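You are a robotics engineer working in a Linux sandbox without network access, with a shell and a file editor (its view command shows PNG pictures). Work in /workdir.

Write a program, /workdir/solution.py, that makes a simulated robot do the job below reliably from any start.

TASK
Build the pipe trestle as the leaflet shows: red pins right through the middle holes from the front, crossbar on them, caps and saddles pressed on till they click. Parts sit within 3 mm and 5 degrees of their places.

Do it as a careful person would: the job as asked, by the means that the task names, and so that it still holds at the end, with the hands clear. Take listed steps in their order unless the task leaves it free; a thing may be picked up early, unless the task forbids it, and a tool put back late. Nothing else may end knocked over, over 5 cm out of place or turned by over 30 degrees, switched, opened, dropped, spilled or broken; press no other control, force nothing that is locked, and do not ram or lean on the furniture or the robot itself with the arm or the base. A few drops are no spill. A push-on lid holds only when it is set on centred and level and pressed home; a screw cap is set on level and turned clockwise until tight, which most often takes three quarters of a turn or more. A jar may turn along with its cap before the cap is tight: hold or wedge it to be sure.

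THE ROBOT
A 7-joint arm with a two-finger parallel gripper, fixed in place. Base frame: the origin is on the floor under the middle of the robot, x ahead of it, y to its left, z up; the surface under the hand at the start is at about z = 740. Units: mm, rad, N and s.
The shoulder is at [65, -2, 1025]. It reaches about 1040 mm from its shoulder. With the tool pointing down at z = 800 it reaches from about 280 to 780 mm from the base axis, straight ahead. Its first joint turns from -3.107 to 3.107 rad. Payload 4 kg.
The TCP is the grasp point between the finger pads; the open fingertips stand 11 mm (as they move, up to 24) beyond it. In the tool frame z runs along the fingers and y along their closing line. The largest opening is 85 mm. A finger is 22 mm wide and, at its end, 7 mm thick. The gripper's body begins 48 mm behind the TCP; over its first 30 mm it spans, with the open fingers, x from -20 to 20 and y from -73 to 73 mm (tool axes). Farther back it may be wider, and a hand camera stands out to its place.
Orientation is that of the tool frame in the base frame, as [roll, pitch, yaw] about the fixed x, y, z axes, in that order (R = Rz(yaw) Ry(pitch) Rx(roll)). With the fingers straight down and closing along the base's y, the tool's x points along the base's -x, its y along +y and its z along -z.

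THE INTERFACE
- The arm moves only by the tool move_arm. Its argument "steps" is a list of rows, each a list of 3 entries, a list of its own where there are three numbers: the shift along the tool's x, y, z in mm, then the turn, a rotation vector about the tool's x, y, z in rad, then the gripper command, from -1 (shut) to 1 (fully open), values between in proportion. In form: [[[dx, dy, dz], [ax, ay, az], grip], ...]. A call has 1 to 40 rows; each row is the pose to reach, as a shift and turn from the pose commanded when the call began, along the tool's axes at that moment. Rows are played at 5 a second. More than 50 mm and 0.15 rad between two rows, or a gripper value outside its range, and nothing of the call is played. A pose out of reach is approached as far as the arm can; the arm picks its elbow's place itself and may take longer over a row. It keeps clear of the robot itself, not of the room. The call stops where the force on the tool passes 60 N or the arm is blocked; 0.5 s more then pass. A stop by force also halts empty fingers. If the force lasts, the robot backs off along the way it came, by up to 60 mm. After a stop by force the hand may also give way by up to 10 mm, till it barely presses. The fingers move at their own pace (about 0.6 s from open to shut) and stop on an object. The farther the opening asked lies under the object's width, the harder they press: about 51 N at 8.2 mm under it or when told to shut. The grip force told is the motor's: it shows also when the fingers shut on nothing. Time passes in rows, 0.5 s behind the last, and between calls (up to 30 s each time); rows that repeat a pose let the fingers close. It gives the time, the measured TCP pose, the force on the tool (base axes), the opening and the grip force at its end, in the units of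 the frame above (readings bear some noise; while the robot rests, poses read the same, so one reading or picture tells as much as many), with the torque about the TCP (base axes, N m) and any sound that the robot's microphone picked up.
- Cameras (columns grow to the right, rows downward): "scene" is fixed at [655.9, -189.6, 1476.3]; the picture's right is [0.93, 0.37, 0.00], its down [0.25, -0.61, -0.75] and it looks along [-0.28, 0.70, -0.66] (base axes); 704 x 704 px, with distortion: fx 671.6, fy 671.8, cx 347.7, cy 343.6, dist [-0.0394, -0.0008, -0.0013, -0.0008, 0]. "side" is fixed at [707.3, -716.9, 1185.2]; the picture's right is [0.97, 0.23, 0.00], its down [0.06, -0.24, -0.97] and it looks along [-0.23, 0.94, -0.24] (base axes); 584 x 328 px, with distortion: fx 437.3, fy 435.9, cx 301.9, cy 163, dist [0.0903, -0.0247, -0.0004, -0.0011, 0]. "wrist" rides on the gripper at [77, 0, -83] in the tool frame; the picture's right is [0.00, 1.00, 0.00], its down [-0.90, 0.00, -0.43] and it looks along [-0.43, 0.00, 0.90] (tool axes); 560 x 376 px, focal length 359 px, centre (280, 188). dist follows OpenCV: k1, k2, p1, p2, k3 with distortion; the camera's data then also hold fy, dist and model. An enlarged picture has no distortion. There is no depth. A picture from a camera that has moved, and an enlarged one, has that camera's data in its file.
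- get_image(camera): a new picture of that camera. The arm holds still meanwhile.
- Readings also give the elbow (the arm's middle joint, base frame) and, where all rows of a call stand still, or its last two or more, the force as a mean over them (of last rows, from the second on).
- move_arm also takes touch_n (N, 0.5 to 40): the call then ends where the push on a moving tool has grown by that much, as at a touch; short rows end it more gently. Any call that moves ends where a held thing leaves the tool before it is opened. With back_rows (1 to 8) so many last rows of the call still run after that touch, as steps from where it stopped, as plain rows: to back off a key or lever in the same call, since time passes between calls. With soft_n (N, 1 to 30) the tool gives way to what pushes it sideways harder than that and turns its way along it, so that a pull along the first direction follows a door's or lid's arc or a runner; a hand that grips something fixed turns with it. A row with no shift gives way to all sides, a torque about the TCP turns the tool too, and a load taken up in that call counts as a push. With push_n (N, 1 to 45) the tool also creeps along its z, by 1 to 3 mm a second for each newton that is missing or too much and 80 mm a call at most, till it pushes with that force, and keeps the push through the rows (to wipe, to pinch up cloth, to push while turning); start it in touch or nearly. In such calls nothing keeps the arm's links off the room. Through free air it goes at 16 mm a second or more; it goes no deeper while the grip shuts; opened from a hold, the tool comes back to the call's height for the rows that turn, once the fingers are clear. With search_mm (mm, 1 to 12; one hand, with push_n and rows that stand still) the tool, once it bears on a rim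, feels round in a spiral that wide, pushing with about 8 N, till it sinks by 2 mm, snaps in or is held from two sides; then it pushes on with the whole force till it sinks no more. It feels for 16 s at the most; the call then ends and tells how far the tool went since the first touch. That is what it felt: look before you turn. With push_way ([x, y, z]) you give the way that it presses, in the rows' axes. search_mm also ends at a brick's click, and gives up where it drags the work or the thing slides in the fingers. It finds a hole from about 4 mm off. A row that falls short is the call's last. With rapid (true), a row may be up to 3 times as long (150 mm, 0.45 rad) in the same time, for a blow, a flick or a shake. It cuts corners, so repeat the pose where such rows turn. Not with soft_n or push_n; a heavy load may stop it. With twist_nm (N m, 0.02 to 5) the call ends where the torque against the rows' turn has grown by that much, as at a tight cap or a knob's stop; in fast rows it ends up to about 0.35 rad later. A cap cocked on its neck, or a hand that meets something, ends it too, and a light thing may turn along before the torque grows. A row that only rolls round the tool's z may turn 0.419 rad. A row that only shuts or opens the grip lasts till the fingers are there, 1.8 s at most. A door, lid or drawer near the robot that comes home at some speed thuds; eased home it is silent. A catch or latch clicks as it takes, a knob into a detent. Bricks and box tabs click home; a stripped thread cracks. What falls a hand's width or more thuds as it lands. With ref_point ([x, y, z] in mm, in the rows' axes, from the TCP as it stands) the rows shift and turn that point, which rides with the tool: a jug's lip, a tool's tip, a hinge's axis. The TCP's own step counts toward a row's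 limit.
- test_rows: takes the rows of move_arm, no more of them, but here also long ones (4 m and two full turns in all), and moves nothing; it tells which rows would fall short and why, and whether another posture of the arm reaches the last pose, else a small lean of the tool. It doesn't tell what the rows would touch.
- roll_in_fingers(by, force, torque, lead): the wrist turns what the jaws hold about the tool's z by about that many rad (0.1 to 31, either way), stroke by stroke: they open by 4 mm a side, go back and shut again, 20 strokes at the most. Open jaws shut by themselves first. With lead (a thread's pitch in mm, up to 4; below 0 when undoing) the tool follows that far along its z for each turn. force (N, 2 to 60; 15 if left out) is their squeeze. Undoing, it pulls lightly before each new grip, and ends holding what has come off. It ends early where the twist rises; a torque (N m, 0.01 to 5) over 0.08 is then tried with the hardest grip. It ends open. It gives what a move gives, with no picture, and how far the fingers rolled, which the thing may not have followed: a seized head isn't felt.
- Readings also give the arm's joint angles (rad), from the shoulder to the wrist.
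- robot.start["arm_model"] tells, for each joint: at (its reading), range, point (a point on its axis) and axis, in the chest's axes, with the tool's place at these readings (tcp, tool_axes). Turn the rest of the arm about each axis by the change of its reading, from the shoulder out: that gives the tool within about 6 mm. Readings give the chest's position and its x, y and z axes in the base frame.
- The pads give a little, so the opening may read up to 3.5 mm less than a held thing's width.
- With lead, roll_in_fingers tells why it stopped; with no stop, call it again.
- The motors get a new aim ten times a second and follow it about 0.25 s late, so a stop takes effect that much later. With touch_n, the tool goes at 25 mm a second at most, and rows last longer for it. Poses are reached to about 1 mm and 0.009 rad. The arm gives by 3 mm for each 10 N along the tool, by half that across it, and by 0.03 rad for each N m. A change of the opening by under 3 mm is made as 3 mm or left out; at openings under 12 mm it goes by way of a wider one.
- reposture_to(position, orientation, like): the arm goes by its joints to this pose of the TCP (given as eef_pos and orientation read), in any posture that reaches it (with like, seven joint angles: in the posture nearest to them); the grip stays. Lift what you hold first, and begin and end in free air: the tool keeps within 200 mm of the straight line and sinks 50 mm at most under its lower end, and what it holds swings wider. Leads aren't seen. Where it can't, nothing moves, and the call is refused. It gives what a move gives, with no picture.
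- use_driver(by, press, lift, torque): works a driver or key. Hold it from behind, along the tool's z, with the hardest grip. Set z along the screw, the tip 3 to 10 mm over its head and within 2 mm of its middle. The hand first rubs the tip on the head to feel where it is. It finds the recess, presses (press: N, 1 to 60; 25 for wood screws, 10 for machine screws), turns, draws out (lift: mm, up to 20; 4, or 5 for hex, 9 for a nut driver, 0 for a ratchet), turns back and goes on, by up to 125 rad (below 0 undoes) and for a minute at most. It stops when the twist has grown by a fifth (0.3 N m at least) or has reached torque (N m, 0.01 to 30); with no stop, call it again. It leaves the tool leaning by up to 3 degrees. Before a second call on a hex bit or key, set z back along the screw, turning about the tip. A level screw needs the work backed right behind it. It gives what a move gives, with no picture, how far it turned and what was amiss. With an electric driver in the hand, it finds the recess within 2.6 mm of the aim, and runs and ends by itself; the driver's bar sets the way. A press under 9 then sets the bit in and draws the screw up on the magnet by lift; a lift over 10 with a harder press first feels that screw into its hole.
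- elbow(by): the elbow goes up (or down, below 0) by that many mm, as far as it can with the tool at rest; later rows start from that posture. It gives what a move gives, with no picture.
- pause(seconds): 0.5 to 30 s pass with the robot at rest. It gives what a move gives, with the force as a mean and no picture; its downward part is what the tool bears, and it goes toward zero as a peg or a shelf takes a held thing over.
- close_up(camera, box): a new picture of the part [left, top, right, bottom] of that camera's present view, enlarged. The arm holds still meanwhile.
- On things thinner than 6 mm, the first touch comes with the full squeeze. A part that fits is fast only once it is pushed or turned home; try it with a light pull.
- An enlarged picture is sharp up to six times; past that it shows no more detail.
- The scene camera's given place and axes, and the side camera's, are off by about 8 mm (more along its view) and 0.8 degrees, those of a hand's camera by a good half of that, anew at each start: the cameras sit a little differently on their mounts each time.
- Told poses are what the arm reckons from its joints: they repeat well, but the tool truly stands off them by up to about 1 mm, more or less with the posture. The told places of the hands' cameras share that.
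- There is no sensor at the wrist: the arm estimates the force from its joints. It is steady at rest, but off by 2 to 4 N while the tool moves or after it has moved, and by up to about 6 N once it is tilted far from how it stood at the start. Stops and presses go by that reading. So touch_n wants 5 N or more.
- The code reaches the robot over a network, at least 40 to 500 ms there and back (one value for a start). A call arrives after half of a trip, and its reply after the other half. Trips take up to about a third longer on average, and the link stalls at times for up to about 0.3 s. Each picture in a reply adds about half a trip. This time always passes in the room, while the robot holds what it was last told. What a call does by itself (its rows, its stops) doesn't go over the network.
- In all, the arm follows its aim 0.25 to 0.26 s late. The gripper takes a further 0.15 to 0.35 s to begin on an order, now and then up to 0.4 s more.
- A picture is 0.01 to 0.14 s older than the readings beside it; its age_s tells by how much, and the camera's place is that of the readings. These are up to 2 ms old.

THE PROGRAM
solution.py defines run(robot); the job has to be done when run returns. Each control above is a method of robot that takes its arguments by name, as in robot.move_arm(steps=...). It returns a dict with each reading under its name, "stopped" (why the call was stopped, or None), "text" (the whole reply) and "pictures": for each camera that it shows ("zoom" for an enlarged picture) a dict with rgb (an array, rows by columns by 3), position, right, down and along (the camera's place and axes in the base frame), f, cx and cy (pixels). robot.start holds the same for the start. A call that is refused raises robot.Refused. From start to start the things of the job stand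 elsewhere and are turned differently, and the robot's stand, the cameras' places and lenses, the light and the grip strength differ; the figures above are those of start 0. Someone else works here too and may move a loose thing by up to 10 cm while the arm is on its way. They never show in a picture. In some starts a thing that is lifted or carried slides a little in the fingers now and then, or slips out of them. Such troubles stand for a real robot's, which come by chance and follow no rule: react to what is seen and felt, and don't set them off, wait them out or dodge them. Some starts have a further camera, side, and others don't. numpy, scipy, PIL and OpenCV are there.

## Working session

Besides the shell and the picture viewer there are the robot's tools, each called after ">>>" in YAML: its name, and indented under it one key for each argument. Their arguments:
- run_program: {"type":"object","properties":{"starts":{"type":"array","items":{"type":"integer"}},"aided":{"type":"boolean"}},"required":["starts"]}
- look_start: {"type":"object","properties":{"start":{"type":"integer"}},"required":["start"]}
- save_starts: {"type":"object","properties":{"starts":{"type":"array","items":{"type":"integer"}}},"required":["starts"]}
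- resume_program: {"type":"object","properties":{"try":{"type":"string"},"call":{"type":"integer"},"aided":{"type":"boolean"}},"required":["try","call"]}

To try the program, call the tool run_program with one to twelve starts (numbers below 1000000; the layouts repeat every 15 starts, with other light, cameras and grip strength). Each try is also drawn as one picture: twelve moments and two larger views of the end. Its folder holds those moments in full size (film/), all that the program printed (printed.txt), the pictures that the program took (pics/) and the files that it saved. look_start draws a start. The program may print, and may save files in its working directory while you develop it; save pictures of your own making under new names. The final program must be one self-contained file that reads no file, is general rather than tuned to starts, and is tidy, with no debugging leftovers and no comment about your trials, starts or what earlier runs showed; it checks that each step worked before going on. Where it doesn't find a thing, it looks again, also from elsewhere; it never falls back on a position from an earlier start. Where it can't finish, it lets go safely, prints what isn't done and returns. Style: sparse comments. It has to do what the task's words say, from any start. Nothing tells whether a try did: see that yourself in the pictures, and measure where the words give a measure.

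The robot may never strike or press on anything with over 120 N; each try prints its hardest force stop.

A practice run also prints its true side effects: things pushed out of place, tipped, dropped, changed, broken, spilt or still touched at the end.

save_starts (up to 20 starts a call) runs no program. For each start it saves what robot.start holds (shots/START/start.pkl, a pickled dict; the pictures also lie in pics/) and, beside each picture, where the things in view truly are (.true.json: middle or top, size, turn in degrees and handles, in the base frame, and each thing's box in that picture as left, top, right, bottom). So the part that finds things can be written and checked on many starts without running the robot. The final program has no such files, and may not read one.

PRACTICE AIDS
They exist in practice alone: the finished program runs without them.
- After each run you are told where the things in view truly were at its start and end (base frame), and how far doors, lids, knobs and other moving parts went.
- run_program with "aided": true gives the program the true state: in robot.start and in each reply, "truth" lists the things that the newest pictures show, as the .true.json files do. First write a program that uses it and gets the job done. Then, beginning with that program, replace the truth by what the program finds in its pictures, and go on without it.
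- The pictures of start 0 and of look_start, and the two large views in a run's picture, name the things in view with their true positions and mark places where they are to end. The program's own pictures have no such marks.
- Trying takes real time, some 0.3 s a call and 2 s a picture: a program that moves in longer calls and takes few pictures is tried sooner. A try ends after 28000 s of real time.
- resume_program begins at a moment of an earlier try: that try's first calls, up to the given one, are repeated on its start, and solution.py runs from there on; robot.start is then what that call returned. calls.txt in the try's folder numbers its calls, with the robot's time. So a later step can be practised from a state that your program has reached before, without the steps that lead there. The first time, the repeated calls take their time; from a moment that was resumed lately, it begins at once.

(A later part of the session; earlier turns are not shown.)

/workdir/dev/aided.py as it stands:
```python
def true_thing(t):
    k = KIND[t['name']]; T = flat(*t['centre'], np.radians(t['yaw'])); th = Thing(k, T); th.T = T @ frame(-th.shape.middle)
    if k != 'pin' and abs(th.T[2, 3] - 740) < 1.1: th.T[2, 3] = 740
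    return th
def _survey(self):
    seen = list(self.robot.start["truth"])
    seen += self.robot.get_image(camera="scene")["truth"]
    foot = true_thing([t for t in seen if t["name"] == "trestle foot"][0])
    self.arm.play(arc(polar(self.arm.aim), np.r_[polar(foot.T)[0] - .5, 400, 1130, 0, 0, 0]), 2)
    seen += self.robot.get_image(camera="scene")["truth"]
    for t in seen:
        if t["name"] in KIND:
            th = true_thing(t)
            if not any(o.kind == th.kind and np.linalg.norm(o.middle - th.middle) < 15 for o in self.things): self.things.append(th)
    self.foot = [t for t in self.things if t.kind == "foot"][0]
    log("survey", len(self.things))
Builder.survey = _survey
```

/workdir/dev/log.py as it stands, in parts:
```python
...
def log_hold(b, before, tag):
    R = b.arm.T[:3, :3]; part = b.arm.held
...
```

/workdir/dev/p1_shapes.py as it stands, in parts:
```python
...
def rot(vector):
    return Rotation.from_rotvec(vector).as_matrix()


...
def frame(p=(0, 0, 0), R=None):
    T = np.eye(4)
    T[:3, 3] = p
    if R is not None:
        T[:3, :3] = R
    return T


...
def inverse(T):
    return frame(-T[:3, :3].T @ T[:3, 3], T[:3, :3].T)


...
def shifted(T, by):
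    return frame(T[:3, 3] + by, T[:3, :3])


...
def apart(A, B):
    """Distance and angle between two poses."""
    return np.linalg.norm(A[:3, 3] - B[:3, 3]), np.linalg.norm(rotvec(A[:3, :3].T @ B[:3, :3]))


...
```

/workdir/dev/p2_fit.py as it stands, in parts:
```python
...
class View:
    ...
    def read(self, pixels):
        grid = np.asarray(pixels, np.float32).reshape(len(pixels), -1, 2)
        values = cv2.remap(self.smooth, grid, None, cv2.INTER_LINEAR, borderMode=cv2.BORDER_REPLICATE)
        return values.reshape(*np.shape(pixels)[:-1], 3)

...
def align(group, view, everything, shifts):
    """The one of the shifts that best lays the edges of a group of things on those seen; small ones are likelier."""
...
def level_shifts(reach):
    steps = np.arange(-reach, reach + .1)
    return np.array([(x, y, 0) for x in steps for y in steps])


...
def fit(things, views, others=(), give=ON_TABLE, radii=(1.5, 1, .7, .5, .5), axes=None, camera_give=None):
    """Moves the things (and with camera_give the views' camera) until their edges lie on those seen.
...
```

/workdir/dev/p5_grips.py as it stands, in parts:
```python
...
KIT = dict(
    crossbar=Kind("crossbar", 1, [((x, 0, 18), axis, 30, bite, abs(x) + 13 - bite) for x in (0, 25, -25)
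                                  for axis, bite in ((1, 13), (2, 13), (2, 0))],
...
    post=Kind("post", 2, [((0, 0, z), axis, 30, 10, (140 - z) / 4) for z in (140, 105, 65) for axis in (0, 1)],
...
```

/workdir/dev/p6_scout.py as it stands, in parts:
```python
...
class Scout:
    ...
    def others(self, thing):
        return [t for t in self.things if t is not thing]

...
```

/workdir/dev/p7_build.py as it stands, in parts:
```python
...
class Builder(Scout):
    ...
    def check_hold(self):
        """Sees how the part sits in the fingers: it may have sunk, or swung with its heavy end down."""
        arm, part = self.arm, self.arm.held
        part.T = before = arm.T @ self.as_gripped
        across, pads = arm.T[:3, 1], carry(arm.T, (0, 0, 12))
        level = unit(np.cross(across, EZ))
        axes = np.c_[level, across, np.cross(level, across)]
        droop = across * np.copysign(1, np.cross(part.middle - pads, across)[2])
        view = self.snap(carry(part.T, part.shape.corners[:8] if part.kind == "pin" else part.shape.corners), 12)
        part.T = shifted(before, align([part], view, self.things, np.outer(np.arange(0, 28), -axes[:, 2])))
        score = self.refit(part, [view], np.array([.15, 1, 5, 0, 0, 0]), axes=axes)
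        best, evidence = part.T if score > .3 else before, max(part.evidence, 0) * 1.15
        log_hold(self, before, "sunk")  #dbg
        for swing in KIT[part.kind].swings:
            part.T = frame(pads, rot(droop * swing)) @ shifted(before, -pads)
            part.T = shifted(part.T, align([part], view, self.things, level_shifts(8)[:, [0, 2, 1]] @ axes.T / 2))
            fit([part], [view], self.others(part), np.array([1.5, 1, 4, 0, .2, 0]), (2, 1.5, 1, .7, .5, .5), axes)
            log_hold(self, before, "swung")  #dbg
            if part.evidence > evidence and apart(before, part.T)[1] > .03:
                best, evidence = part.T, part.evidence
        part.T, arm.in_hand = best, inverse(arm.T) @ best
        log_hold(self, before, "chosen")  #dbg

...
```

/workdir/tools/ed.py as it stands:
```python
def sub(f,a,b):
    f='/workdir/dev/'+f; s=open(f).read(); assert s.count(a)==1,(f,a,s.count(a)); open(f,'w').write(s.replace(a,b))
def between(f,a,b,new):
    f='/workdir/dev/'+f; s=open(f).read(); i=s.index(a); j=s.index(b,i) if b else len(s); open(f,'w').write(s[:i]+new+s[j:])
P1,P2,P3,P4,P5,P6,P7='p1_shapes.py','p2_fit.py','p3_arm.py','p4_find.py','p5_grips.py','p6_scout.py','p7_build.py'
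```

```bash
cd /workdir && cat dev/p5_grips.py dev/p6_scout.py; cat dev/log.py; cat tools/sum.sh tools/brief.sh tools/ed.py tools/build.py
```

```text
# ---------------------------------------------------------------- grips and places

PLAY, HOVER = 16.0, 70.0


class Grip:
    """Tool poses in a part's frame: the fingers close along one of its axes and reach past a point by bite."""

    def __init__(self, kind, point, axis, width, bite, cost=0.0):
        self.point, self.width, self.cost = np.array(point, float), width, cost
        across = frame(point) @ (turn(EZ, np.pi / 2), frame(), turn(EX, np.pi / 2))[axis]
        poses = []
        for flip, tilt in itertools.product((0, np.pi), np.radians(np.arange(-180, 180, 7.5))):
            askew = abs(wrap(4 * tilt)) / 4
            depth = (bite - 11 * np.sin(askew)) / np.cos(askew) - tip_reach(width)
            poses.append(across @ turn(EZ, flip) @ DOWN @ turn(EY, tilt) @ frame((0, 0, depth)))
        self.poses = np.array(poses)[clearance(poses, hand(width + 4), Thing(kind, frame()).solids()) > 1.5]


class Kind:
    """How a kind of part is held, goes in and is pushed home.

    It goes in along way, from depth before its seat, with the point lead first. variants are the poses, each with
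    a cost, in which it may be left at its seat, and nudges are changes of aim to try where it does not go in.
    swings are angles by which it may have turned in the fingers, and stages are depths at which to stop and look.
    """

    def __init__(self, name, count, grips, pushes, depth, clicks=False, way=-EZ, lead=(0, 0, 0), standoff=30.0,
                 variants=None, nudges=None, swings=(), stages=()):
        self.count, self.depth, self.clicks, self.way, self.lead, self.standoff = count, depth, clicks, way, lead, standoff
        self.swings, self.stages = swings, stages
        self.grips, self.pushes = ([Grip(name, *g) for g in given] for given in (grips, pushes))
        self.variants = variants or [(S, 0) for S in SHAPES[name].turns]
        self.nudges = nudges or [frame((x, y, 0)) for x, y in ((0, 0), (0, 0), (1.5, 0), (-1.5, 0), (0, 1.5), (0, -1.5))]


KIT = dict(
    crossbar=Kind("crossbar", 1, [((x, 0, 18), axis, 30, bite, abs(x) + 13 - bite) for x in (0, 25, -25)
                                  for axis, bite in ((1, 13), (2, 13), (2, 0))],
                  [((0, 0, BAR_TOP), axis, 0, -3) for axis in (0, 1)], 71, swings=(0, .06, -.06, .14, -.14)),
    post=Kind("post", 2, [((0, 0, z), axis, 30, 10, (140 - z) / 4) for z in (140, 105, 65) for axis in (0, 1)],
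              [((0, 0, POST_LENGTH), axis, 22, -3) for axis in (0, 1)], SOCKET_TOP - PLATE_TOP, swings=(0, .06, -.06, .14, -.14, .25)),
    pin=Kind("pin", 2, [((0, y, 0), 0, 18, bite, cost + 60 - 10 * bite) for y, cost in ((-4, 0), (-10, 10)) for bite in (6, 4)],
             [((0, -31, 0), 0, 0, 6)], 45,
             way=EY, lead=(0, PIN_TIP, 0), standoff=14.0,
             variants=[(frame((0, -short, 0)) @ turn(EY, roll), 3 * short + 70 * abs(roll))
                       for short in (0, 10) for roll in (0, .2, -.2, .4, -.4)],
             nudges=[frame(), turn(EX, .03)], swings=(.03, .1, .17, .25, .35, .5), stages=(9, 37)),
    saddle=Kind("saddle", 2, [((0, 0, 18), 1, 37, 13), ((0, 0, 18), 1, 37, 9, 4), ((0, 0, 24), 0, 40, 12, 4),
                              ((0, 0, 24), 0, 40, 4, 14)], [((0, 0, 31), 0, 0, -2)], SADDLE_LEG, clicks=True),
    cap=Kind("cap", 2, [((0, 0, z), axis, width, bite, cost) for axis in (0, 1)
                        for z, width, bite, cost in ((16.5, 34, 10.5, 0), (16.5, 34, 2, 25), (6, 25, 4, 15))],
             [((0, 0, 21), axis, 0, -3) for axis in (0, 1)], CAP_PLUG, clicks=True))


class Place:
    """Where a part belongs: on which things, at x along the foot."""

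    def __init__(self, kind, x, foot, bases=()):
        self.kind, self.x, self.foot, self.bases = kind, x, foot, bases
        self.part, self.clicked = None, False

    def __str__(self):
        return {-1: "left ", 0: "", 1: "right "}[np.sign(self.x)] + self.kind

    @property
    def hosts(self):
        return [base.part for base in self.bases] or [self.foot]

    @property
    def goal(self):
        T = self.hosts[0].T
        if self.kind == "post":
            return T @ frame((self.x, 0, PLATE_TOP))
        if self.kind == "pin":
            return frame(T[:3, 3], self.foot.T[:3, :3]) @ frame((0, -PIN_SEAT, MIDDLE_HOLE))
        if self.kind == "crossbar":
            a, b = (post.T[:3, 3] for post in self.hosts)
            return flat(*(a + b) / 2, np.arctan2(*(b - a)[1::-1])) @ frame((0, 0, MIDDLE_HOLE + 4.5))
        return T @ frame((0, 0, POST_LENGTH - CAP_PLUG) if self.kind == "cap" else (self.x, 0, BAR_TOP - SADDLE_LEG))

    @property
    def way(self):
        return self.goal[:3, :3] @ KIT[self.kind].way

    def mouth(self, host):
        """Points round the spot of a host that takes the part."""
        x, z = dict(foot=(self.x, SOCKET_TOP), post=(0, POST_LENGTH), crossbar=(self.x, BAR_TOP))[host.kind]
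        return carry(host.T, [(x + a, b, z) for a in (-19, 19) for b in (-19, 19)])

    def misfit(self, part):
        """How far the part stands short of its seat, beside it and askew."""
        offset = self.goal[:3, 3] - part.T[:3, 3]
        short = offset @ self.way
        askew = min(apart(self.goal @ S, part.T)[1] for S in part.shape.turns)
        return short, np.linalg.norm(offset - short * self.way), askew


def places_on(foot):
    posts = [Place("post", x, foot) for x in (-POST_X, POST_X)]
    pins, caps = ([Place(kind, post.x, foot, [post]) for post in posts] for kind in ("pin", "cap"))
    bar = Place("crossbar", 0, foot, posts)
    return [*posts, *pins, bar, *caps, *(Place("saddle", x, foot, [bar]) for x in (-SADDLE_X, SADDLE_X))]


def top_spots(thing):
    points = carry(thing.T, thing.shape.corners[:8] if thing.kind == "pin" and thing.placed else thing.shape.corners)
    return points[points[:, 2] > points[:, 2].max() - 22]


# ---------------------------------------------------------------- knowing the table

class Scout:
    """Moves the hand about, looks with its camera and keeps track of what stands where."""

    def __init__(self, robot):
        self.robot, self.arm, self.camera = robot, Arm(robot), Camera()
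        self.things, self.foot = [], None
        self.floor, self.walls = [(frame(), span(4000, 4000, (0, TABLE_Z)))], []
        self.bare = np.zeros(len(GRID), bool)
        picture = robot.start["pictures"]["wrist"]
        self.f, self.centre = picture["f"], np.array([picture["cx"], picture["cy"]])
        self.size = np.array(picture["rgb"].shape[1::-1])

    def others(self, thing):
        return [t for t in self.things if t is not thing]

    def obstacles(self, without=None):
        return self.walls + [s for t in self.others(without) if t is not self.arm.held for s in t.solids()]

    def loose(self, kind=None):
        return [t for t in self.things if t.kind in KIT and kind in (None, t.kind) and not t.placed]

    def built(self):
        return [self.foot] + [t for t in self.things if t.placed]

    def missing(self):
        lack = {name: kind.count - sum(t.kind == name for t in self.things) for name, kind in KIT.items()}
        return {name: count for name, count in lack.items() if count > 0}

    def gap(self, T):
        return clearance([T], self.arm.solids(), self.floor + self.obstacles())[0]

    def go(self, T):
        arm = self.arm
        arm.raise_elbow()
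        if not arm.play(route(arm.aim, arm.joints[6], T, arm.solids(), self.floor + self.obstacles()), 3):
            raise Trouble("the arm was stopped on its way")
        if not np.allclose(arm.aim, T):
            arm.reach(T)

    def snap(self, spots=None, margin=10):
        """A picture from the hand, enlarged around the spots if any are given."""
        told, box = self.arm.T @ MOUNT, None
        if spots is not None:
            Y = carry(inverse(told @ self.camera.fix), spots)
            depth = np.maximum(Y[:, 2:], 20)
            uv = np.clip(self.f * Y[:, :2] / depth + self.centre, 0, self.size)
            part = max(((np.ptp(uv, axis=0) + 2 * margin * self.f / depth.min()) / self.size).max(), .25)
            if part < .85:
                low = np.clip((uv.min(0) + uv.max(0) - self.size * part) / 2, 0, self.size * (1 - part))
                box = [int(v) for v in (*low, *(low + self.size * part))]
        if box:
            picture = self.robot.close_up(camera="wrist", box=box)["pictures"]["zoom"]
        else:
            picture = self.robot.get_image(camera="wrist")["pictures"]["wrist"]
        return View(picture, told, self.camera, [(self.arm.T, box) for box in hand_boxes(self.arm.width)[:6]])

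    def look(self, thing, spots, R, margin=10):
        """A close picture of spots on a thing, from the handiest pose, turned as R if that shows them all."""
        middle, carried, others = spots.mean(0), self.arm.solids(), self.obstacles(thing)
        inward = unit(np.cross(middle - SHOULDER, EZ))
        options = itertools.product((0, 1.5, -1.5, 3), (0, .15, .3, .5), (0, 25, 50), (0, 30, -30, 65, -65),
                                    (55, 75, 100, 130, 170, 210, 260, 330))
        options = sorted(options, key=lambda o: 100 * abs(o[0]) + 400 * o[1] + o[2] / 4 + abs(o[3]) + o[4])
        turned = {o[:2]: frame(middle, rot(inward * o[1]) @ rot(EZ * o[0]) @ R) for o in options[::-1]}
        poses = np.array([turned[o[:2]] @ frame(np.negative(o[2:])) for o in options])
        best, shown = None, 0
        for T in poses[reachable(poses)]:
            Y = carry(inverse(T @ MOUNT), spots)
            seen = ((np.abs(Y[:, :2]) + margin) * self.f < Y[:, 2:] * self.size / 2).all(1)
            if seen.sum() > shown:
                seen &= ~hidden(carry(inverse(T), spots), MOUNT[:3, 3], carried[:6] + carried[len(hand(0)):], 2)
            if seen.sum() > shown:
                seen &= ~hidden(spots, carry(T, MOUNT[:3, 3]), others, -1)
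            if seen.sum() > shown and self.gap(T) > 15:
                best, shown = T, seen.sum()
                if seen.all():
                    break
        if best is None:
            raise Trouble(f"there is no place to look at the {thing.kind} from")
        self.go(best)
        return self.snap(spots, margin)

    def refit(self, thing, views, give=ON_TABLE, **options):
        fit([thing], views, self.others(thing), give, **options)
        log_fit(self, thing, views)  #dbg
        return thing.score

    def pictures_from(self, choices):
        """A picture from the first safe pose of each choice."""
        views = []
        for poses in choices:
            for T in poses:
                if T[2, 3] > TABLE_Z + 225 and reachable(T) and self.gap(T) > 35:
                    self.go(T)
                    views.append(self.snap())
                    break
        log_views(views)  #dbg
        return views

    def views_round(self, point, spins, distances):
        bearing = polar(frame(point))[0]
        return self.pictures_from(
            [frame(point, from_polar((bearing, 0, 0, 0, -lean, spin))[:3, :3])
             @ frame(unit(np.array([.33, 0, -1])) * (distance + farther) - MOUNT[:3, 3])
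             for lean in (0, .15, .3, .45, .6, .75) for farther in (0, 60, 130)]
            for spin, distance in zip(spins, itertools.cycle(distances)))

    def sweep(self, bearings, spin=0.0):
        """Pictures from high up, along a near and a far arc over the table."""
        middle = polar(self.foot.T)[0]
        return self.pictures_from(
            [from_polar((middle + bearing * less, radius * nearer, TABLE_Z + 360, 0, -lean, spin))
             for less in (1, .8, .6) for nearer in (1, .85)]
            for radius, lean, order in ((470, .3, 1), (600, .55, -1)) for bearing in bearings[::order])

    def first_sight(self):
        """Finds the foot and the walls roughly, with the scene camera."""
        pose = wound(self.arm.aim, self.arm.joints[6])
        for swing in (0, .4, .8):
            self.go(leaned(from_polar((pose[0] - swing, min(pose[1], 420), TABLE_Z + 360, 0, 0, pose[5]))))
            picture = self.robot.get_image(camera="scene")["pictures"]["scene"]
            told = frame(picture["position"], np.c_[picture["right"], picture["down"], picture["along"]])
            scene = View(picture, told, Camera(), [])
            found = search("foot", [scene], [], TABLE_AREA, as_laid_out("foot"), LEVEL, 3.0, 4)
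            if found and (found[0].score > SURE or swing):
                self.foot = found[0]
                self.things, self.walls = [self.foot], walls(bare_table([scene], self.foot))
                return scene
        raise Trouble("the foot is not to be seen")

    def find_foot(self, views):
        """Finds the foot anew; what has been built on it goes along."""
        for some in (views, *([view] for view in views_of(self.foot.middle, views))):
            found = search("foot", some, self.loose(), around(self.foot.middle, 160), as_laid_out("foot"), LEVEL, 3.0, 4)
            if found:
                break
        else:
            raise Trouble("the foot is not to be seen")
        before, T = self.foot.T, found[0].T
        self.foot.T = flat(*T[:2, 3], TABLE_Z, yaw_of(T))
        self.refit(self.foot, views, radii=(4, 2.5, 1.5, 1, .7))
        change = self.foot.T @ inverse(before)
        for thing in self.things:
            if thing.placed:
                thing.T = change @ thing.T
        return change

    def calibrate(self, things, views, radii):
        """Finds how the camera sits on the hand, together with the places of the things."""
        fit(things, views, [t for t in self.things if t not in things], ON_TABLE, radii,
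            camera_give=np.array([5, 5, 7, .012, .012, .012]))
        log("mount", len(views), self.camera.fix[:3, 3], rotvec(self.camera.fix[:3, :3]) * 100, show(self.foot))  #dbg

    def survey(self):
        scene = self.first_sight()
        views = self.sweep((.72, .36, 0, -.36, -.72))
        scene.told = self.find_foot(views) @ scene.told
        self.bare = bare_table(views, self.foot)
        self.walls = walls(self.bare | bare_table([scene], self.foot))
        self.things += search("leaflet", [scene, *views], [self.foot], TABLE_AREA, as_laid_out("leaflet"), ON_TABLE, 5.0, 1)
        close = self.views_round(self.foot.middle, np.linspace(-2.4, 2.4, 7), (300, 400))
        self.calibrate([self.foot], close + views_of(self.foot.middle, views, 3), (14, 10, 6, 4, 2.5, 1.5, 1, 1))
        views += close
        self.scan(views, TABLE_AREA)
        if self.missing():
            views += self.sweep((1, .55, .18, -.18, -.55, -1), .6)
            self.scan(views, TABLE_AREA)
        self.calibrate([self.foot, *self.loose("post"), *self.loose("crossbar")], views, (1.5, 1, 1, .7))
        self.bare |= bare_table(views, self.foot)
        for part in self.loose():
            if part.kind == "pin":
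                self.floor.append((flat(*part.middle[:2], TABLE_Z, yaw_of(part.T)), span(90, 120, (0, PIN_REST))))
            else:
                self.bare |= hidden(GRID, part.middle + 3000 * EZ, part.solids(), 15)
        log_things(self, views)  #dbg

    def scan(self, views, area):
        """Checks the loose parts against the views and searches the area for those that are missing."""
        for part in self.loose():
            near = views_of(part.middle, views)
            if len(near) > 1 and self.refit(part, near, radii=(3, 2, 1, .7, .5)) < LIKELY:
                self.things.remove(part)
        known = GRID[self.bare, :2]
        area = np.maximum(area[0], known.min(0)), np.minimum(area[1], known.max(0))
        doubtful = {}
        for poses, give, tries in ((as_laid_out, ON_TABLE, 6), (as_fallen, ANY_WAY, 12), (as_leaning, ANY_WAY, 16)):
            for kind, count in self.missing().items():
                found = search(kind, views, self.things, area, poses(kind), give, tries=tries)
                doubtful[kind] = distinct(doubtful.get(kind, []) + found, self.things)
                self.things += [t for t in doubtful[kind][:count] if t.score > SURE]
        for kind, count in self.missing().items():
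            self.things += distinct(doubtful[kind], self.things)[:count]

    def find_again(self, thing):
        """Looks for a thing round where it last was, then farther afield."""
        point, spins = np.r_[thing.middle[:2], TABLE_Z], (-2.3, -.8, .8, 2.3)
        if thing is self.foot:
            self.find_foot(self.views_round(self.foot.middle, spins, (400,)))
            return
        self.things.remove(thing)
        views = []
        for reach, distance in ((150, 330), (280, 480)):
            views += self.views_round(point, spins, (distance,))
            self.scan(views, around(point, reach))
            log_things(self, views)  #dbg
            if not self.missing():
                return
        self.scan(views + self.sweep((.9, .45, 0, -.45, -.9)), TABLE_AREA)
import pickle, time, re
np.set_printoptions(precision=2, suppress=True, linewidth=200)
_LOG = open("log.txt", "w")
_STATE = dict(truth=None, n=0, calls=0)
KIND = {'trestle foot': 'foot', 'sleeved crossbar': 'crossbar', 'trestle post': 'post', 'locking pin': 'pin', 'post cap': 'cap', 'pipe saddle': 'saddle'}
def log(*a):
    print("[%d]" % _STATE["calls"], *["%.2f" % v if isinstance(v, float) else v for v in a], file=_LOG, flush=True)
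def log_move(arm, batch, options, reply):
    lines = [l for l in reply["text"].splitlines() if not re.match(r"(time_s|eef_pos|orientation|contact_force|moment|gripper_width|finger_force|joint angles|elbow|chest|mean force|truth|joints allow)", l)]
    err = arm.T[:3, 3] - batch[-1][:3, 3]
    log("  mv t=%.0f" % reply["time_s"], len(batch), arm.T[:3, 3].round(1), "err", err.round(1), (rotvec(arm.T[:3, :3] @ batch[-1][:3, :3].T) * 1000).round(0), "F", arm.force.round(0), "w", arm.width, "j3,7", round(arm.joints[2], 2), round(arm.joints[6], 2),
        {k: v for k, v in options.items() if k != "push_way"} or "", reply["stopped"] or "", " | ".join(lines)[:260])
def overlay(view, things, others, scale=1.0):
    im = np.clip(view.rgb[:, :, ::-1], 0, 255).astype(np.uint8).copy()
    for t in things:
        X, n, c = edge_samples(t, view, [s for o in others if o is not t for s in o.solids()])
        if len(X) < 1: continue
        off, st = find_edges(view, view.pixels(X), n, c, max(1.6, view.scale(t.middle) * .8))
        for u, o, s in zip(view.pixels(X), off, st):
            good = s > 5 and abs(o) < max(.9, .45 * view.scale(t.middle))
            cv2.circle(im, (int(round(u[0] * 4)), int(round(u[1] * 4))), 4, (0, 255, 255) if good else (255, 0, 255), -1, cv2.LINE_AA, 2)
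    return im
def show(t):
    return '%s (%.1f %.1f %.1f) yaw %.1f tilt %.1f sc %.2f ev %.0f' % (t.kind, *t.middle, np.degrees(yaw_of(t.T)), np.degrees(np.arccos(np.clip(t.T[2, 2], -1, 1))), t.score, t.evidence)
def log_fit(b, thing, views):
    _STATE["n"] += 1
    truth = [t for t in _STATE["truth"] or [] if KIND.get(t["name"]) == thing.kind]
    near = min(truth, key=lambda t: np.linalg.norm(thing.middle - t["centre"])) if truth else None
    log("fit#%d" % _STATE["n"], show(thing), ("true %s %s" % (near["centre"], near["yaw"])) if near else "")
    if views:
        im = overlay(views[-1], [thing], b.things)
        cv2.putText(im, "%d %s %.2f" % (_STATE["n"], thing.kind, thing.score), (4, 18), 0, .6, (255, 255, 255), 2, cv2.LINE_AA)
        cv2.imwrite("fit%03d.jpg" % _STATE["n"], im, [cv2.IMWRITE_JPEG_QUALITY, 88])
def log_hold(b, before, tag):
    R = b.arm.T[:3, :3]; part = b.arm.held
    log("hold", tag, part.kind, "shift", R.T @ (part.middle - carry(before, part.shape.middle)), "turn", np.degrees(R.T @ rotvec(part.T[:3, :3] @ before[:3, :3].T)), "sc", float(part.score), "ev", int(part.evidence))
class _Spy:
    def __init__(self, robot):
        self._robot = robot; self.start = robot.start; self.Refused = robot.Refused
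        _STATE["truth"] = robot.start.get("truth")
    def __getattr__(self, name):
        f = getattr(self._robot, name)
        def call(**kw):
            r = f(**kw); _STATE["calls"] += 1
            if r.get("truth") and r.get("pictures"): _STATE["truth"] = r["truth"]
            return r
        return call
_run = run
def run(robot):
    t = time.process_time()
    try:
        _run(_Spy(robot))
    finally:
        log("cpu", time.process_time() - t)
def log_search(kind, peaks, things):
    log("search", kind, " ".join("%.2f/%.2f/%d" % (m, t.score, t.evidence) for (m, _), t in zip(peaks, things)), "best", show(max(things, key=lambda t: t.evidence)))
def log_views(views):
    log("views", len(views))
def log_things(b, views):
    for t in b.things: log("thing", show(t))
    _STATE["m"] = _STATE.get("m", 0) + 1
    ims = [cv2.resize(overlay(v, b.things, b.things), (560, 376)) for v in views][-18:]
    ims += [ims[0] * 0] * (-len(ims) % 3)
    cv2.imwrite("views%d.jpg" % _STATE["m"], np.vstack([np.hstack(ims[k:k + 3]) for k in range(0, len(ims), 3)]), [cv2.IMWRITE_JPEG_QUALITY, 85])
    pickle.dump(dict(views=[dict(jpg=cv2.imencode(".png", np.uint8(np.clip(v.rgb, 0, 255)))[1], f=v.f, centre=v.centre, told=v.told, hand=v.hand) for v in views], fix=b.camera.fix,
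                     things=[(t.kind, t.T, t.placed) for t in b.things], walls=b.walls, floor=b.floor, bare=b.bare), open("scan%d.pkl" % _STATE["m"], "wb"))
def _pack(v):
    return dict(jpg=cv2.imencode(".png", np.uint8(np.clip(v.rgb, 0, 255)))[1], f=v.f, centre=v.centre, told=v.told, hand=v.hand, fix=v.camera.fix)
def log_stage(b):
    _STATE["n"] += 1
    cv2.imwrite("fit%03d.jpg" % _STATE["n"], overlay(_STATE["view"], b.built(), b.things), [cv2.IMWRITE_JPEG_QUALITY, 88])
    log("stage picture", _STATE["n"])
def log_align(group, view, everything, shifts):
    if _STATE.get("view") is view: return
    _STATE["view"] = view
    pickle.dump(dict(view=_pack(view), things=[(t.kind, t.T, t.placed, t in group) for t in everything], shifts=shifts, truth=_STATE["truth"]), open("al%03d.pkl" % (_STATE["n"] + 1), "wb"))
#!/bin/bash
# sum.sh RUN : one line per event of note
for d in /workdir/runs/$1_start*; do echo "== $(basename $d) $(tail -n 1 $d/log.txt)"; python3 - $d/log.txt <<'P'
import re,sys
out=[]
for l in open(sys.argv[1]):
    m=re.search(r'misfit (.*) short (\S+) aside (\S+) askew (\S+) score (\S+) clicked (\w)',l)
    if m: out.append('%s(%.1f %.1f %.1fd %s%s)'%(m[1].replace('left ','L').replace('right ','R'),float(m[2]),float(m[3]),float(m[4]),m[5],' c' if m[6]=='T' else '')); continue
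    m=re.search(r'^(\[\d+\]) !! trouble (.*)',l)
    if m: out.append('\n  !!%s %s\n '%(m[1],m[2])); continue
    m=re.search(r'^(\[\d+\]) left (\D*) (\S+) ',l)
    if m and float(m[3])>6: out.append('STOP%s%s'%(m[1],m[3])); continue
    m=re.search(r'hold sunk (\w+) shift \[(.*?)\].* sc (\S+)',l)
    if m and (abs(float(m[2].split()[2]))>1.5 or float(m[3])<.5): out.append('sunk%s/%s'%(m[2].split()[2],m[3])); continue
    m=re.search(r'hold chosen (\w+) .* turn \[(.*?)\]',l)
    if m and abs(float(m[2].split()[1]))>.5: out.append('SWUNG%s'%m[2].split()[1]); continue
    m=re.search(r'\] stage (-?\d+) (\S+)',l)
    if m: out.append('s%g'%round(float(m[2]),1)); continue
    m=re.search(r'pushed .* clicks (\d)',l)
    if m: out.append('push'+m[1]); continue
    m=re.search(r'plan .* cost (\S+) rests (\d+) direct False',l)
    if m: out.append('REGRASP'+m[1])
print('  '+' '.join(out))
P
done
#!/bin/bash
# brief.sh RUN : key lines of the logs
for d in /workdir/runs/$1_start*; do echo "== $d: $(tail -n 3 $d/printed.txt | tr '\n' ' ' | cut -c1-200)"; grep -E "${2:-!!}" $d/log.txt | cut -c1-${3:-190}; done
def sub(f,a,b):
    f='/workdir/dev/'+f; s=open(f).read(); assert s.count(a)==1,(f,a,s.count(a)); open(f,'w').write(s.replace(a,b))
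def between(f,a,b,new):
    f='/workdir/dev/'+f; s=open(f).read(); i=s.index(a); j=s.index(b,i) if b else len(s); open(f,'w').write(s[:i]+new+s[j:])
P1,P2,P3,P4,P5,P6,P7='p1_shapes.py','p2_fit.py','p3_arm.py','p4_find.py','p5_grips.py','p6_scout.py','p7_build.py'
#!/usr/bin/env python3
"""build.py [final|dev|aided]"""
import sys,glob,re
mode=sys.argv[1] if len(sys.argv)>1 else 'dev'
src=''.join(open(f).read() for f in sorted(glob.glob('/workdir/dev/p[0-9]_*.py')))
if mode=='final':
    src=''.join(l for l in src.splitlines(True) if '#dbg' not in l)
else:
    src+='\n\n'+open('/workdir/dev/log.py').read()
    for extra in sys.argv[2:]: src+='\n\n'+open('/workdir/dev/'+extra+'.py').read()
compile(src,'solution.py','exec')
open('/workdir/solution.py','w').write(src); print(mode,len(src.splitlines()),'lines')
```

```bash
cd /workdir && cat /tmp/t5.py; cat dev/dbg.py; cat tools/layouts.py; cat dev/sliptest.py; grep -h "hold " runs/014_start15/log.txt | grep crossbar
```

```text
exec(open('/workdir/dev/dbg.py').read()); exec(open('/workdir/tools/layouts.py').read())
b=builder_for(0)
def test(v,th,p,tool,T0,true):
    b.things=th; b.arm.T=tool; b.arm.held=p; b.as_gripped=inverse(tool)@T0; b.snap=lambda *a: v
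    b.check_hold()
    return ' %5.1fd %5.1fmm'%(np.degrees(np.arcsin(true[2,1])-np.arcsin(p.T[2,1])),(carry(p.T,(0,68,0))-carry(true,(0,68,0)))[2])
for f in sorted(glob.glob('/workdir/runs/013_start2*/pin*.pkl')):
    d=pickle.load(open(f,'rb')); th=mk(d['things']); p=[t for t,r in zip(th,d['things']) if r[3]][0]; true=p.T
    T0=true@frame((0,-4,0))@turn(EX,np.radians(d['lean']))@frame((0,4,0))
    print('%s %2d'%('tip' if (inverse(d['tool'])@true)[0,1]>0 else 'hnd',d['lean']),*[test(unpack(v),th,p,d['tool'],T0,true) for v in d['views']])
for f in ['012_start14/al017','012_start14/al028','012_start14/al034','012_start4/al017']:
    d=pickle.load(open('/workdir/runs/%s.pkl'%f,'rb')); v=unpack(d['view']); th=mk(d['things']); p=[t for t,r in zip(th,d['things']) if r[3]][0]
    print(f,test(v,th,p,v.hand[0][0],p.T,p.T))
# search scores with the richer pin
for f in sorted(glob.glob('/workdir/runs/01[23]*/scan*.pkl')):
    d=pickle.load(open(f,'rb')); cam=Camera(); cam.fix=d['fix']; views=[unpack(v,cam) for v in d['views']]; th=mk(d['things'])
    out=[]
    for p in th:
        if p.kind=='pin' and not p.placed:
            near=views_of(p.middle,views); fit([p],near,[t for t in th if t is not p]); out.append('%.2f'%p.score)
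    print(f[14:],out)
import re
for lg in sorted(glob.glob('/workdir/runs/01[0-3]*/log.txt')):
    L=open(lg).read().splitlines()
    for i,l in enumerate(L):
        m=re.search(r'hold sunk (post|crossbar)',l)
        if m:
            n=int(re.search(r'fit#(\d+)',L[i-1])[1]); f=lg.replace('log.txt','al%03d.pkl'%n)
            if not os.path.exists(f): continue
            d=pickle.load(open(f,'rb')); v=unpack(d['view']); th=mk(d['things']); p=[t for t,r in zip(th,d['things']) if r[3]][0]; T0=p.T
            b.things=th; b.arm.T=tool=v.hand[0][0]; b.arm.held=p; b.as_gripped=inverse(tool)@T0; b.snap=lambda *a: v
            b.check_hold(); R=tool[:3,:3]
            print(f[14:],p.kind,R.T@(p.middle-carry(T0,p.shape.middle)),'%.1f'%np.degrees(apart(T0,p.T)[1]),'| was',l[l.index('shift')+6:l.index('turn')],l[-4:])
import sys,pickle,glob,time,os
sys.path.insert(0,'/workdir/tools'); from mont import mont
for f in sorted(glob.glob('/workdir/dev/p[0-9]_*.py')): exec(compile(''.join(l if '#dbg' not in l else '\n' for l in open(f)),f,'exec'))
np.set_printoptions(precision=2,suppress=True,linewidth=170)
_s=open('/workdir/dev/log.py').read()
exec(_s[_s.index('KIND ='):_s.index('def log(')]); exec(_s[_s.index('def overlay'):_s.index('def log_fit')])
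_s=open('/workdir/dev/aided.py').read(); exec(_s[:_s.index('def _survey')])
def scene_view(pic,cam=None):
    return View(pic,frame(pic['position'],np.c_[pic['right'],pic['down'],pic['along']]),cam or Camera(),[])
def unpack(d,cam=None):
    if cam is None: cam=Camera(); cam.fix=d['fix']
    return View(dict(rgb=cv2.imdecode(d['jpg'],1),f=d['f'],cx=d['centre'][0]+.5,cy=d['centre'][1]+.5),d['told'],cam,d['hand'])
def mk(rows):
    out=[]
    for r in rows:
        t=Thing(r[0],r[1]); t.placed=r[2]; out.append(t)
    return out
# exec after dbg.py: builder_for(n) gives an offline Builder with the true layout
import json,types
def layout(n):
    seen=[]
    for f in glob.glob('/workdir/shots/%d/pics/*.true.json'%n): seen+=json.load(open(f))['things']
    things=[]
    for t in seen:
        if t['name'] in KIND:
            th=true_thing(t)
            if not any(o.kind==th.kind and np.linalg.norm(o.middle-th.middle)<15 for o in things): things.append(th)
    return things
def builder_for(n):
    start=pickle.load(open('/workdir/shots/%d/start.pkl'%n,'rb'))
    b=Builder(types.SimpleNamespace(start=start,Refused=KeyError))
    b.things=layout(n); b.foot=[t for t in b.things if t.kind=='foot'][0]
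    sv=scene_view(start['pictures']['scene'])
    b.bare=bare_table([sv],b.foot); b.walls=walls(b.bare)
    b.things+=search('leaflet',[sv],[b.foot],TABLE_AREA,as_laid_out('leaflet'),ON_TABLE,5.0,1)
    for part in b.loose('pin'): b.floor.append((flat(*part.middle[:2], TABLE_Z, yaw_of(part.T)), span(90, 120, (0, PIN_REST))))
    return b
def builder_from(f):
    import re
    n=int(re.search(r'start(\d+)',f)[1])%15
    start=pickle.load(open('/workdir/shots/%d/start.pkl'%n,'rb'))
    b=Builder(types.SimpleNamespace(start=start,Refused=KeyError)); d=pickle.load(open(f,'rb'))
    b.things=mk(d['things']); b.foot=b.things[0]; b.walls,b.floor,b.bare=d['walls'],d['floor'],d['bare']; b.camera.fix=d['fix']
    P=places_on(b.foot)
    for pl in P:
        for t in b.things:
            if t.placed and t.kind==pl.kind and all(x.part for x in pl.bases) and np.linalg.norm(t.T[:3,3]-pl.goal[:3,3])<15: pl.part=t
    return b,P,[unpack(v,b.camera) for v in d['views']]
def _build(self):
    self.survey(); self.calibrate(); arm = self.arm; saved = []
    order = ["pin", "cap", "post", "crossbar", "saddle", "pin", "cap", "post"]
    for kind in order:
        try:
            part = min((t for t in self.things if t.kind == kind and not t.placed), key=lambda t: np.linalg.norm(t.middle - self.foot.middle))
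            part.placed = True
            grip, G, S = self.plan(part, part.T, -EZ, 10)
            self.take(part, grip, G)
            home = shifted(arm.aim, -EZ * 30)
            log("!! took", kind)
            def rec():
                self.follow()
                view = self.snap(carry(part.T, part.shape.corners), 8)
                tr = [t for t in _STATE["truth"] if KIND.get(t["name"]) == kind]
                t = min(tr, key=lambda t: np.linalg.norm(part.middle - t["centre"])) if tr else None
                if t: log("!!   ", (arm.T[:3, :3].T @ (t["centre"] - part.middle)).round(0), t.get("size"), "w", arm.width)
                saved.append(dict(kind=kind, rgb=view.rgb.astype(np.uint8), f=view.f, cx=view.centre[0] + .5, cy=view.centre[1] + .5, T=arm.T, fix=self.camera.fix, in_hand=self.in_hand, width=arm.width, truth=t))
            rec()
            c = polar(arm.aim); b = polar(self.foot.T)[0]
            for k, (db, r) in enumerate(((0, 450), (-.5, 450), (0, 500))):
                self.go(from_polar((b + db, r, 1100 if kind == "post" else 990, 0, 0, c[5])))
                rec()
            self.go(shifted(home, EZ * 30)); arm.slide(home, 5, touch_n=8); self.release(grip)
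        except Trouble as e:
            log("!! trouble", kind, e, arm.text.splitlines()[0][:80], arm.width)
            if self.held: self.things.remove(self.held)
            self.held = None; arm.set_opening(60); arm.slide(leaned(shifted(arm.aim, EZ * 40)))
    pickle.dump(saved, open("held.pkl", "wb"))
Builder.build = _build
[170] hold sunk crossbar shift [-0.03 -0.34  1.92] turn [0. 0. 0.] sc 0.54 ev 9
[170] hold swung crossbar shift [ 1.08 -0.09 -0.32] turn [ 0.    0.49 -0.  ] sc 0.70 ev 23
[170] hold swung crossbar shift [ 1.13 -0.09 -0.2 ] turn [ 0.    0.64 -0.  ] sc 0.69 ev 23
[170] hold swung crossbar shift [-0.29 -0.33  1.34] turn [ 0.   -0.73  0.  ] sc 0.57 ev 11
[170] hold swung crossbar shift [ 2.44 -0.04  2.53] turn [ 0.    4.62 -0.  ] sc 0.65 ev 20
[170] hold swung crossbar shift [-0.28 -0.33  1.23] turn [-0.  -0.8  0. ] sc 0.57 ev 11
[170] hold chosen crossbar shift [ 2.44 -0.04  2.53] turn [ 0.    4.62 -0.  ] sc 0.57 ev 11
```

```bash
cd /workdir && python3 /tmp/t5.py > /tmp/t5_before.txt 2>&1; cat > /tmp/e1.py <<'E'
exec(open('/workdir/tools/ed.py').read())
between(P7,'        best, evidence = part.T if score > .3','    def set_down','''        sunk, evidence, swung = part.T if score > .3 else before, max(part.evidence, 0) * 1.2 + 2, before
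        log_hold(self, before, "sunk")  #dbg
        for swing in KIT[part.kind].swings:
            part.T = frame(pads, rot(droop * swing)) @ shifted(before, -pads)
            part.T = shifted(part.T, align([part], view, self.things, level_shifts(8)[:, [0, 2, 1]] @ axes.T / 2))
            fit([part], [view], self.others(part), np.array([1.5, 1, 4, 0, .2, 0]), (2, 1.5, 1, .7, .5, .5), axes)
            log_hold(self, before, "swung")  #dbg
            if part.evidence > evidence:
                swung, evidence = part.T, part.evidence
        part.T = swung if apart(before, swung)[1] > .03 else sunk
        arm.in_hand = inverse(arm.T) @ part.T
        log_hold(self, before, "chosen")  #dbg

''')
E
python3 /tmp/e1.py; sed -i 's#runs/01\[0-3\]\*/log.txt#runs/01[0-4]*/log.txt#' /tmp/t5.py; python3 /tmp/t5.py > /tmp/t5_after.txt 2>&1; diff /tmp/t5_before.txt /tmp/t5_after.txt | cut -c1-170 | head -70
```

```text
2c2
< tip  3   -0.6d  -0.1mm    0.0d  -1.3mm
---
> tip  3   -3.0d   3.0mm   -3.0d   3.0mm
5c5
< hnd  0    1.9d  -1.4mm    0.0d   0.3mm
---
> hnd  0    0.0d   0.1mm    0.0d   0.3mm
10c10
< tip  6   -0.7d  -0.1mm   -0.2d  -0.6mm
---
> tip  6   -0.7d  -0.1mm   -6.0d   7.5mm
12c12
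< hnd  0    2.3d  -1.6mm    0.0d  -0.0mm
---
> hnd  0    0.0d   0.0mm    0.0d  -0.0mm
38a39,55
> 014_start14/al005.pkl post [-0.13 -0.02  0.02] 0.0 | was [-0.13 -0.02  0.02]  v 81
> 014_start14/al010.pkl post [-0.06  0.12 -0.06] 0.0 | was [-0.06  0.12 -0.06]  v 60
> 014_start15/al005.pkl post [-0.1  -0.06  0.41] 0.0 | was [-0.1  -0.06  0.41]  v 64
> 014_start15/al010.pkl post [-0.2  -0.25  0.17] 0.0 | was [-0.2  -0.25  0.16]  v 54
> 014_start15/al033.pkl crossbar [-0.03 -0.33  1.92] 0.0 | was [-0.03 -0.34  1.92]  ev 9
> 014_start16/al005.pkl post [-0.12  0.02 -0.17] 0.0 | was [-0.12  0.02 -0.17]  v 76
> 014_start16/al010.pkl post [-0.03 -0.07 -0.33] 0.0 | was [-0.03 -0.07 -0.33]  v 58
> 014_start16/al033.pkl crossbar [ 0.06 -0.06  4.15] 0.0 | was [ 0.06 -0.06  4.15]  v 23
> 014_start17/al005.pkl post [-0.06 -0.21 -0.15] 0.0 | was [-0.06 -0.21 -0.15]  v 58
> 014_start17/al010.pkl post [ 0.04 -0.04 -0.21] 0.0 | was [ 0.04 -0.05 -0.21]  v 44
> 014_start17/al040.pkl crossbar [ 0.04  0.02 -0.75] 0.0 | was [ 0.04  0.02 -0.75]  v 24
> 014_start19/al005.pkl post [-0.17 -0.08 -0.23] 0.0 | was [-0.17 -0.08 -0.23]  v 82
> 014_start19/al010.pkl post [-0.12 -0.08  0.29] 0.0 | was [-0.12 -0.09  0.29]  v 78
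> 014_start19/al032.pkl crossbar [ 0.04  0.   -0.61] 0.0 | was [ 0.04  0.   -0.61]  v 32
> 014_start29/al005.pkl post [-0.09  0.05  0.23] 0.0 | was [-0.09  0.05  0.23]  v 81
> 014_start29/al010.pkl post [ 0.    0.05 -0.25] 0.0 | was [ 0.    0.05 -0.25]  v 52
> 014_start29/al032.pkl crossbar [0.03 0.14 0.33] 0.0 | was [0.03 0.14 0.32]  v 39
```

```bash
cd /workdir && cat > /tmp/e1.py <<'E'
exec(open('/workdir/tools/ed.py').read())
sub(P7,'''        droop = across * np.copysign(1, np.cross(part.middle - pads, across)[2])
''','''        lever = np.cross(part.middle - pads, across)[2]
        droop, doubt = across * np.copysign(1, lever), 1.15 if abs(lever) > 8 else 1.35
''')
sub(P7,'max(part.evidence, 0) * 1.2 + 2, before','max(part.evidence, 0) * doubt, before')
E
python3 /tmp/e1.py; python3 /tmp/t5.py > /tmp/t5_after.txt 2>&1; diff /tmp/t5_before.txt /tmp/t5_after.txt | cut -c1-170 | head -20; python3 tools/build.py dev
```

```text
38a39,55
> 014_start14/al005.pkl post [-0.13 -0.02  0.02] 0.0 | was [-0.13 -0.02  0.02]  v 81
> 014_start14/al010.pkl post [-0.06  0.12 -0.06] 0.0 | was [-0.06  0.12 -0.06]  v 60
> 014_start15/al005.pkl post [-0.1  -0.06  0.41] 0.0 | was [-0.1  -0.06  0.41]  v 64
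> 014_start15/al010.pkl post [-0.2  -0.25  0.17] 0.0 | was [-0.2  -0.25  0.16]  v 54
> 014_start15/al033.pkl crossbar [-0.03 -0.33  1.92] 0.0 | was [-0.03 -0.34  1.92]  ev 9
> 014_start16/al005.pkl post [-0.12  0.02 -0.17] 0.0 | was [-0.12  0.02 -0.17]  v 76
> 014_start16/al010.pkl post [-0.03 -0.07 -0.33] 0.0 | was [-0.03 -0.07 -0.33]  v 58
> 014_start16/al033.pkl crossbar [ 0.06 -0.06  4.15] 0.0 | was [ 0.06 -0.06  4.15]  v 23
> 014_start17/al005.pkl post [-0.06 -0.21 -0.15] 0.0 | was [-0.06 -0.21 -0.15]  v 58
> 014_start17/al010.pkl post [ 0.04 -0.04 -0.21] 0.0 | was [ 0.04 -0.05 -0.21]  v 44
> 014_start17/al040.pkl crossbar [ 0.04  0.02 -0.75] 0.0 | was [ 0.04  0.02 -0.75]  v 24
> 014_start19/al005.pkl post [-0.17 -0.08 -0.23] 0.0 | was [-0.17 -0.08 -0.23]  v 82
> 014_start19/al010.pkl post [-0.12 -0.08  0.29] 0.0 | was [-0.12 -0.09  0.29]  v 78
> 014_start19/al032.pkl crossbar [ 0.04  0.   -0.61] 0.0 | was [ 0.04  0.   -0.61]  v 32
> 014_start29/al005.pkl post [-0.09  0.05  0.23] 0.0 | was [-0.09  0.05  0.23]  v 81
> 014_start29/al010.pkl post [ 0.    0.05 -0.25] 0.0 | was [ 0.    0.05 -0.25]  v 52
> 014_start29/al032.pkl crossbar [0.03 0.14 0.33] 0.0 | was [0.03 0.14 0.32]  v 39
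dev 1612 lines
```

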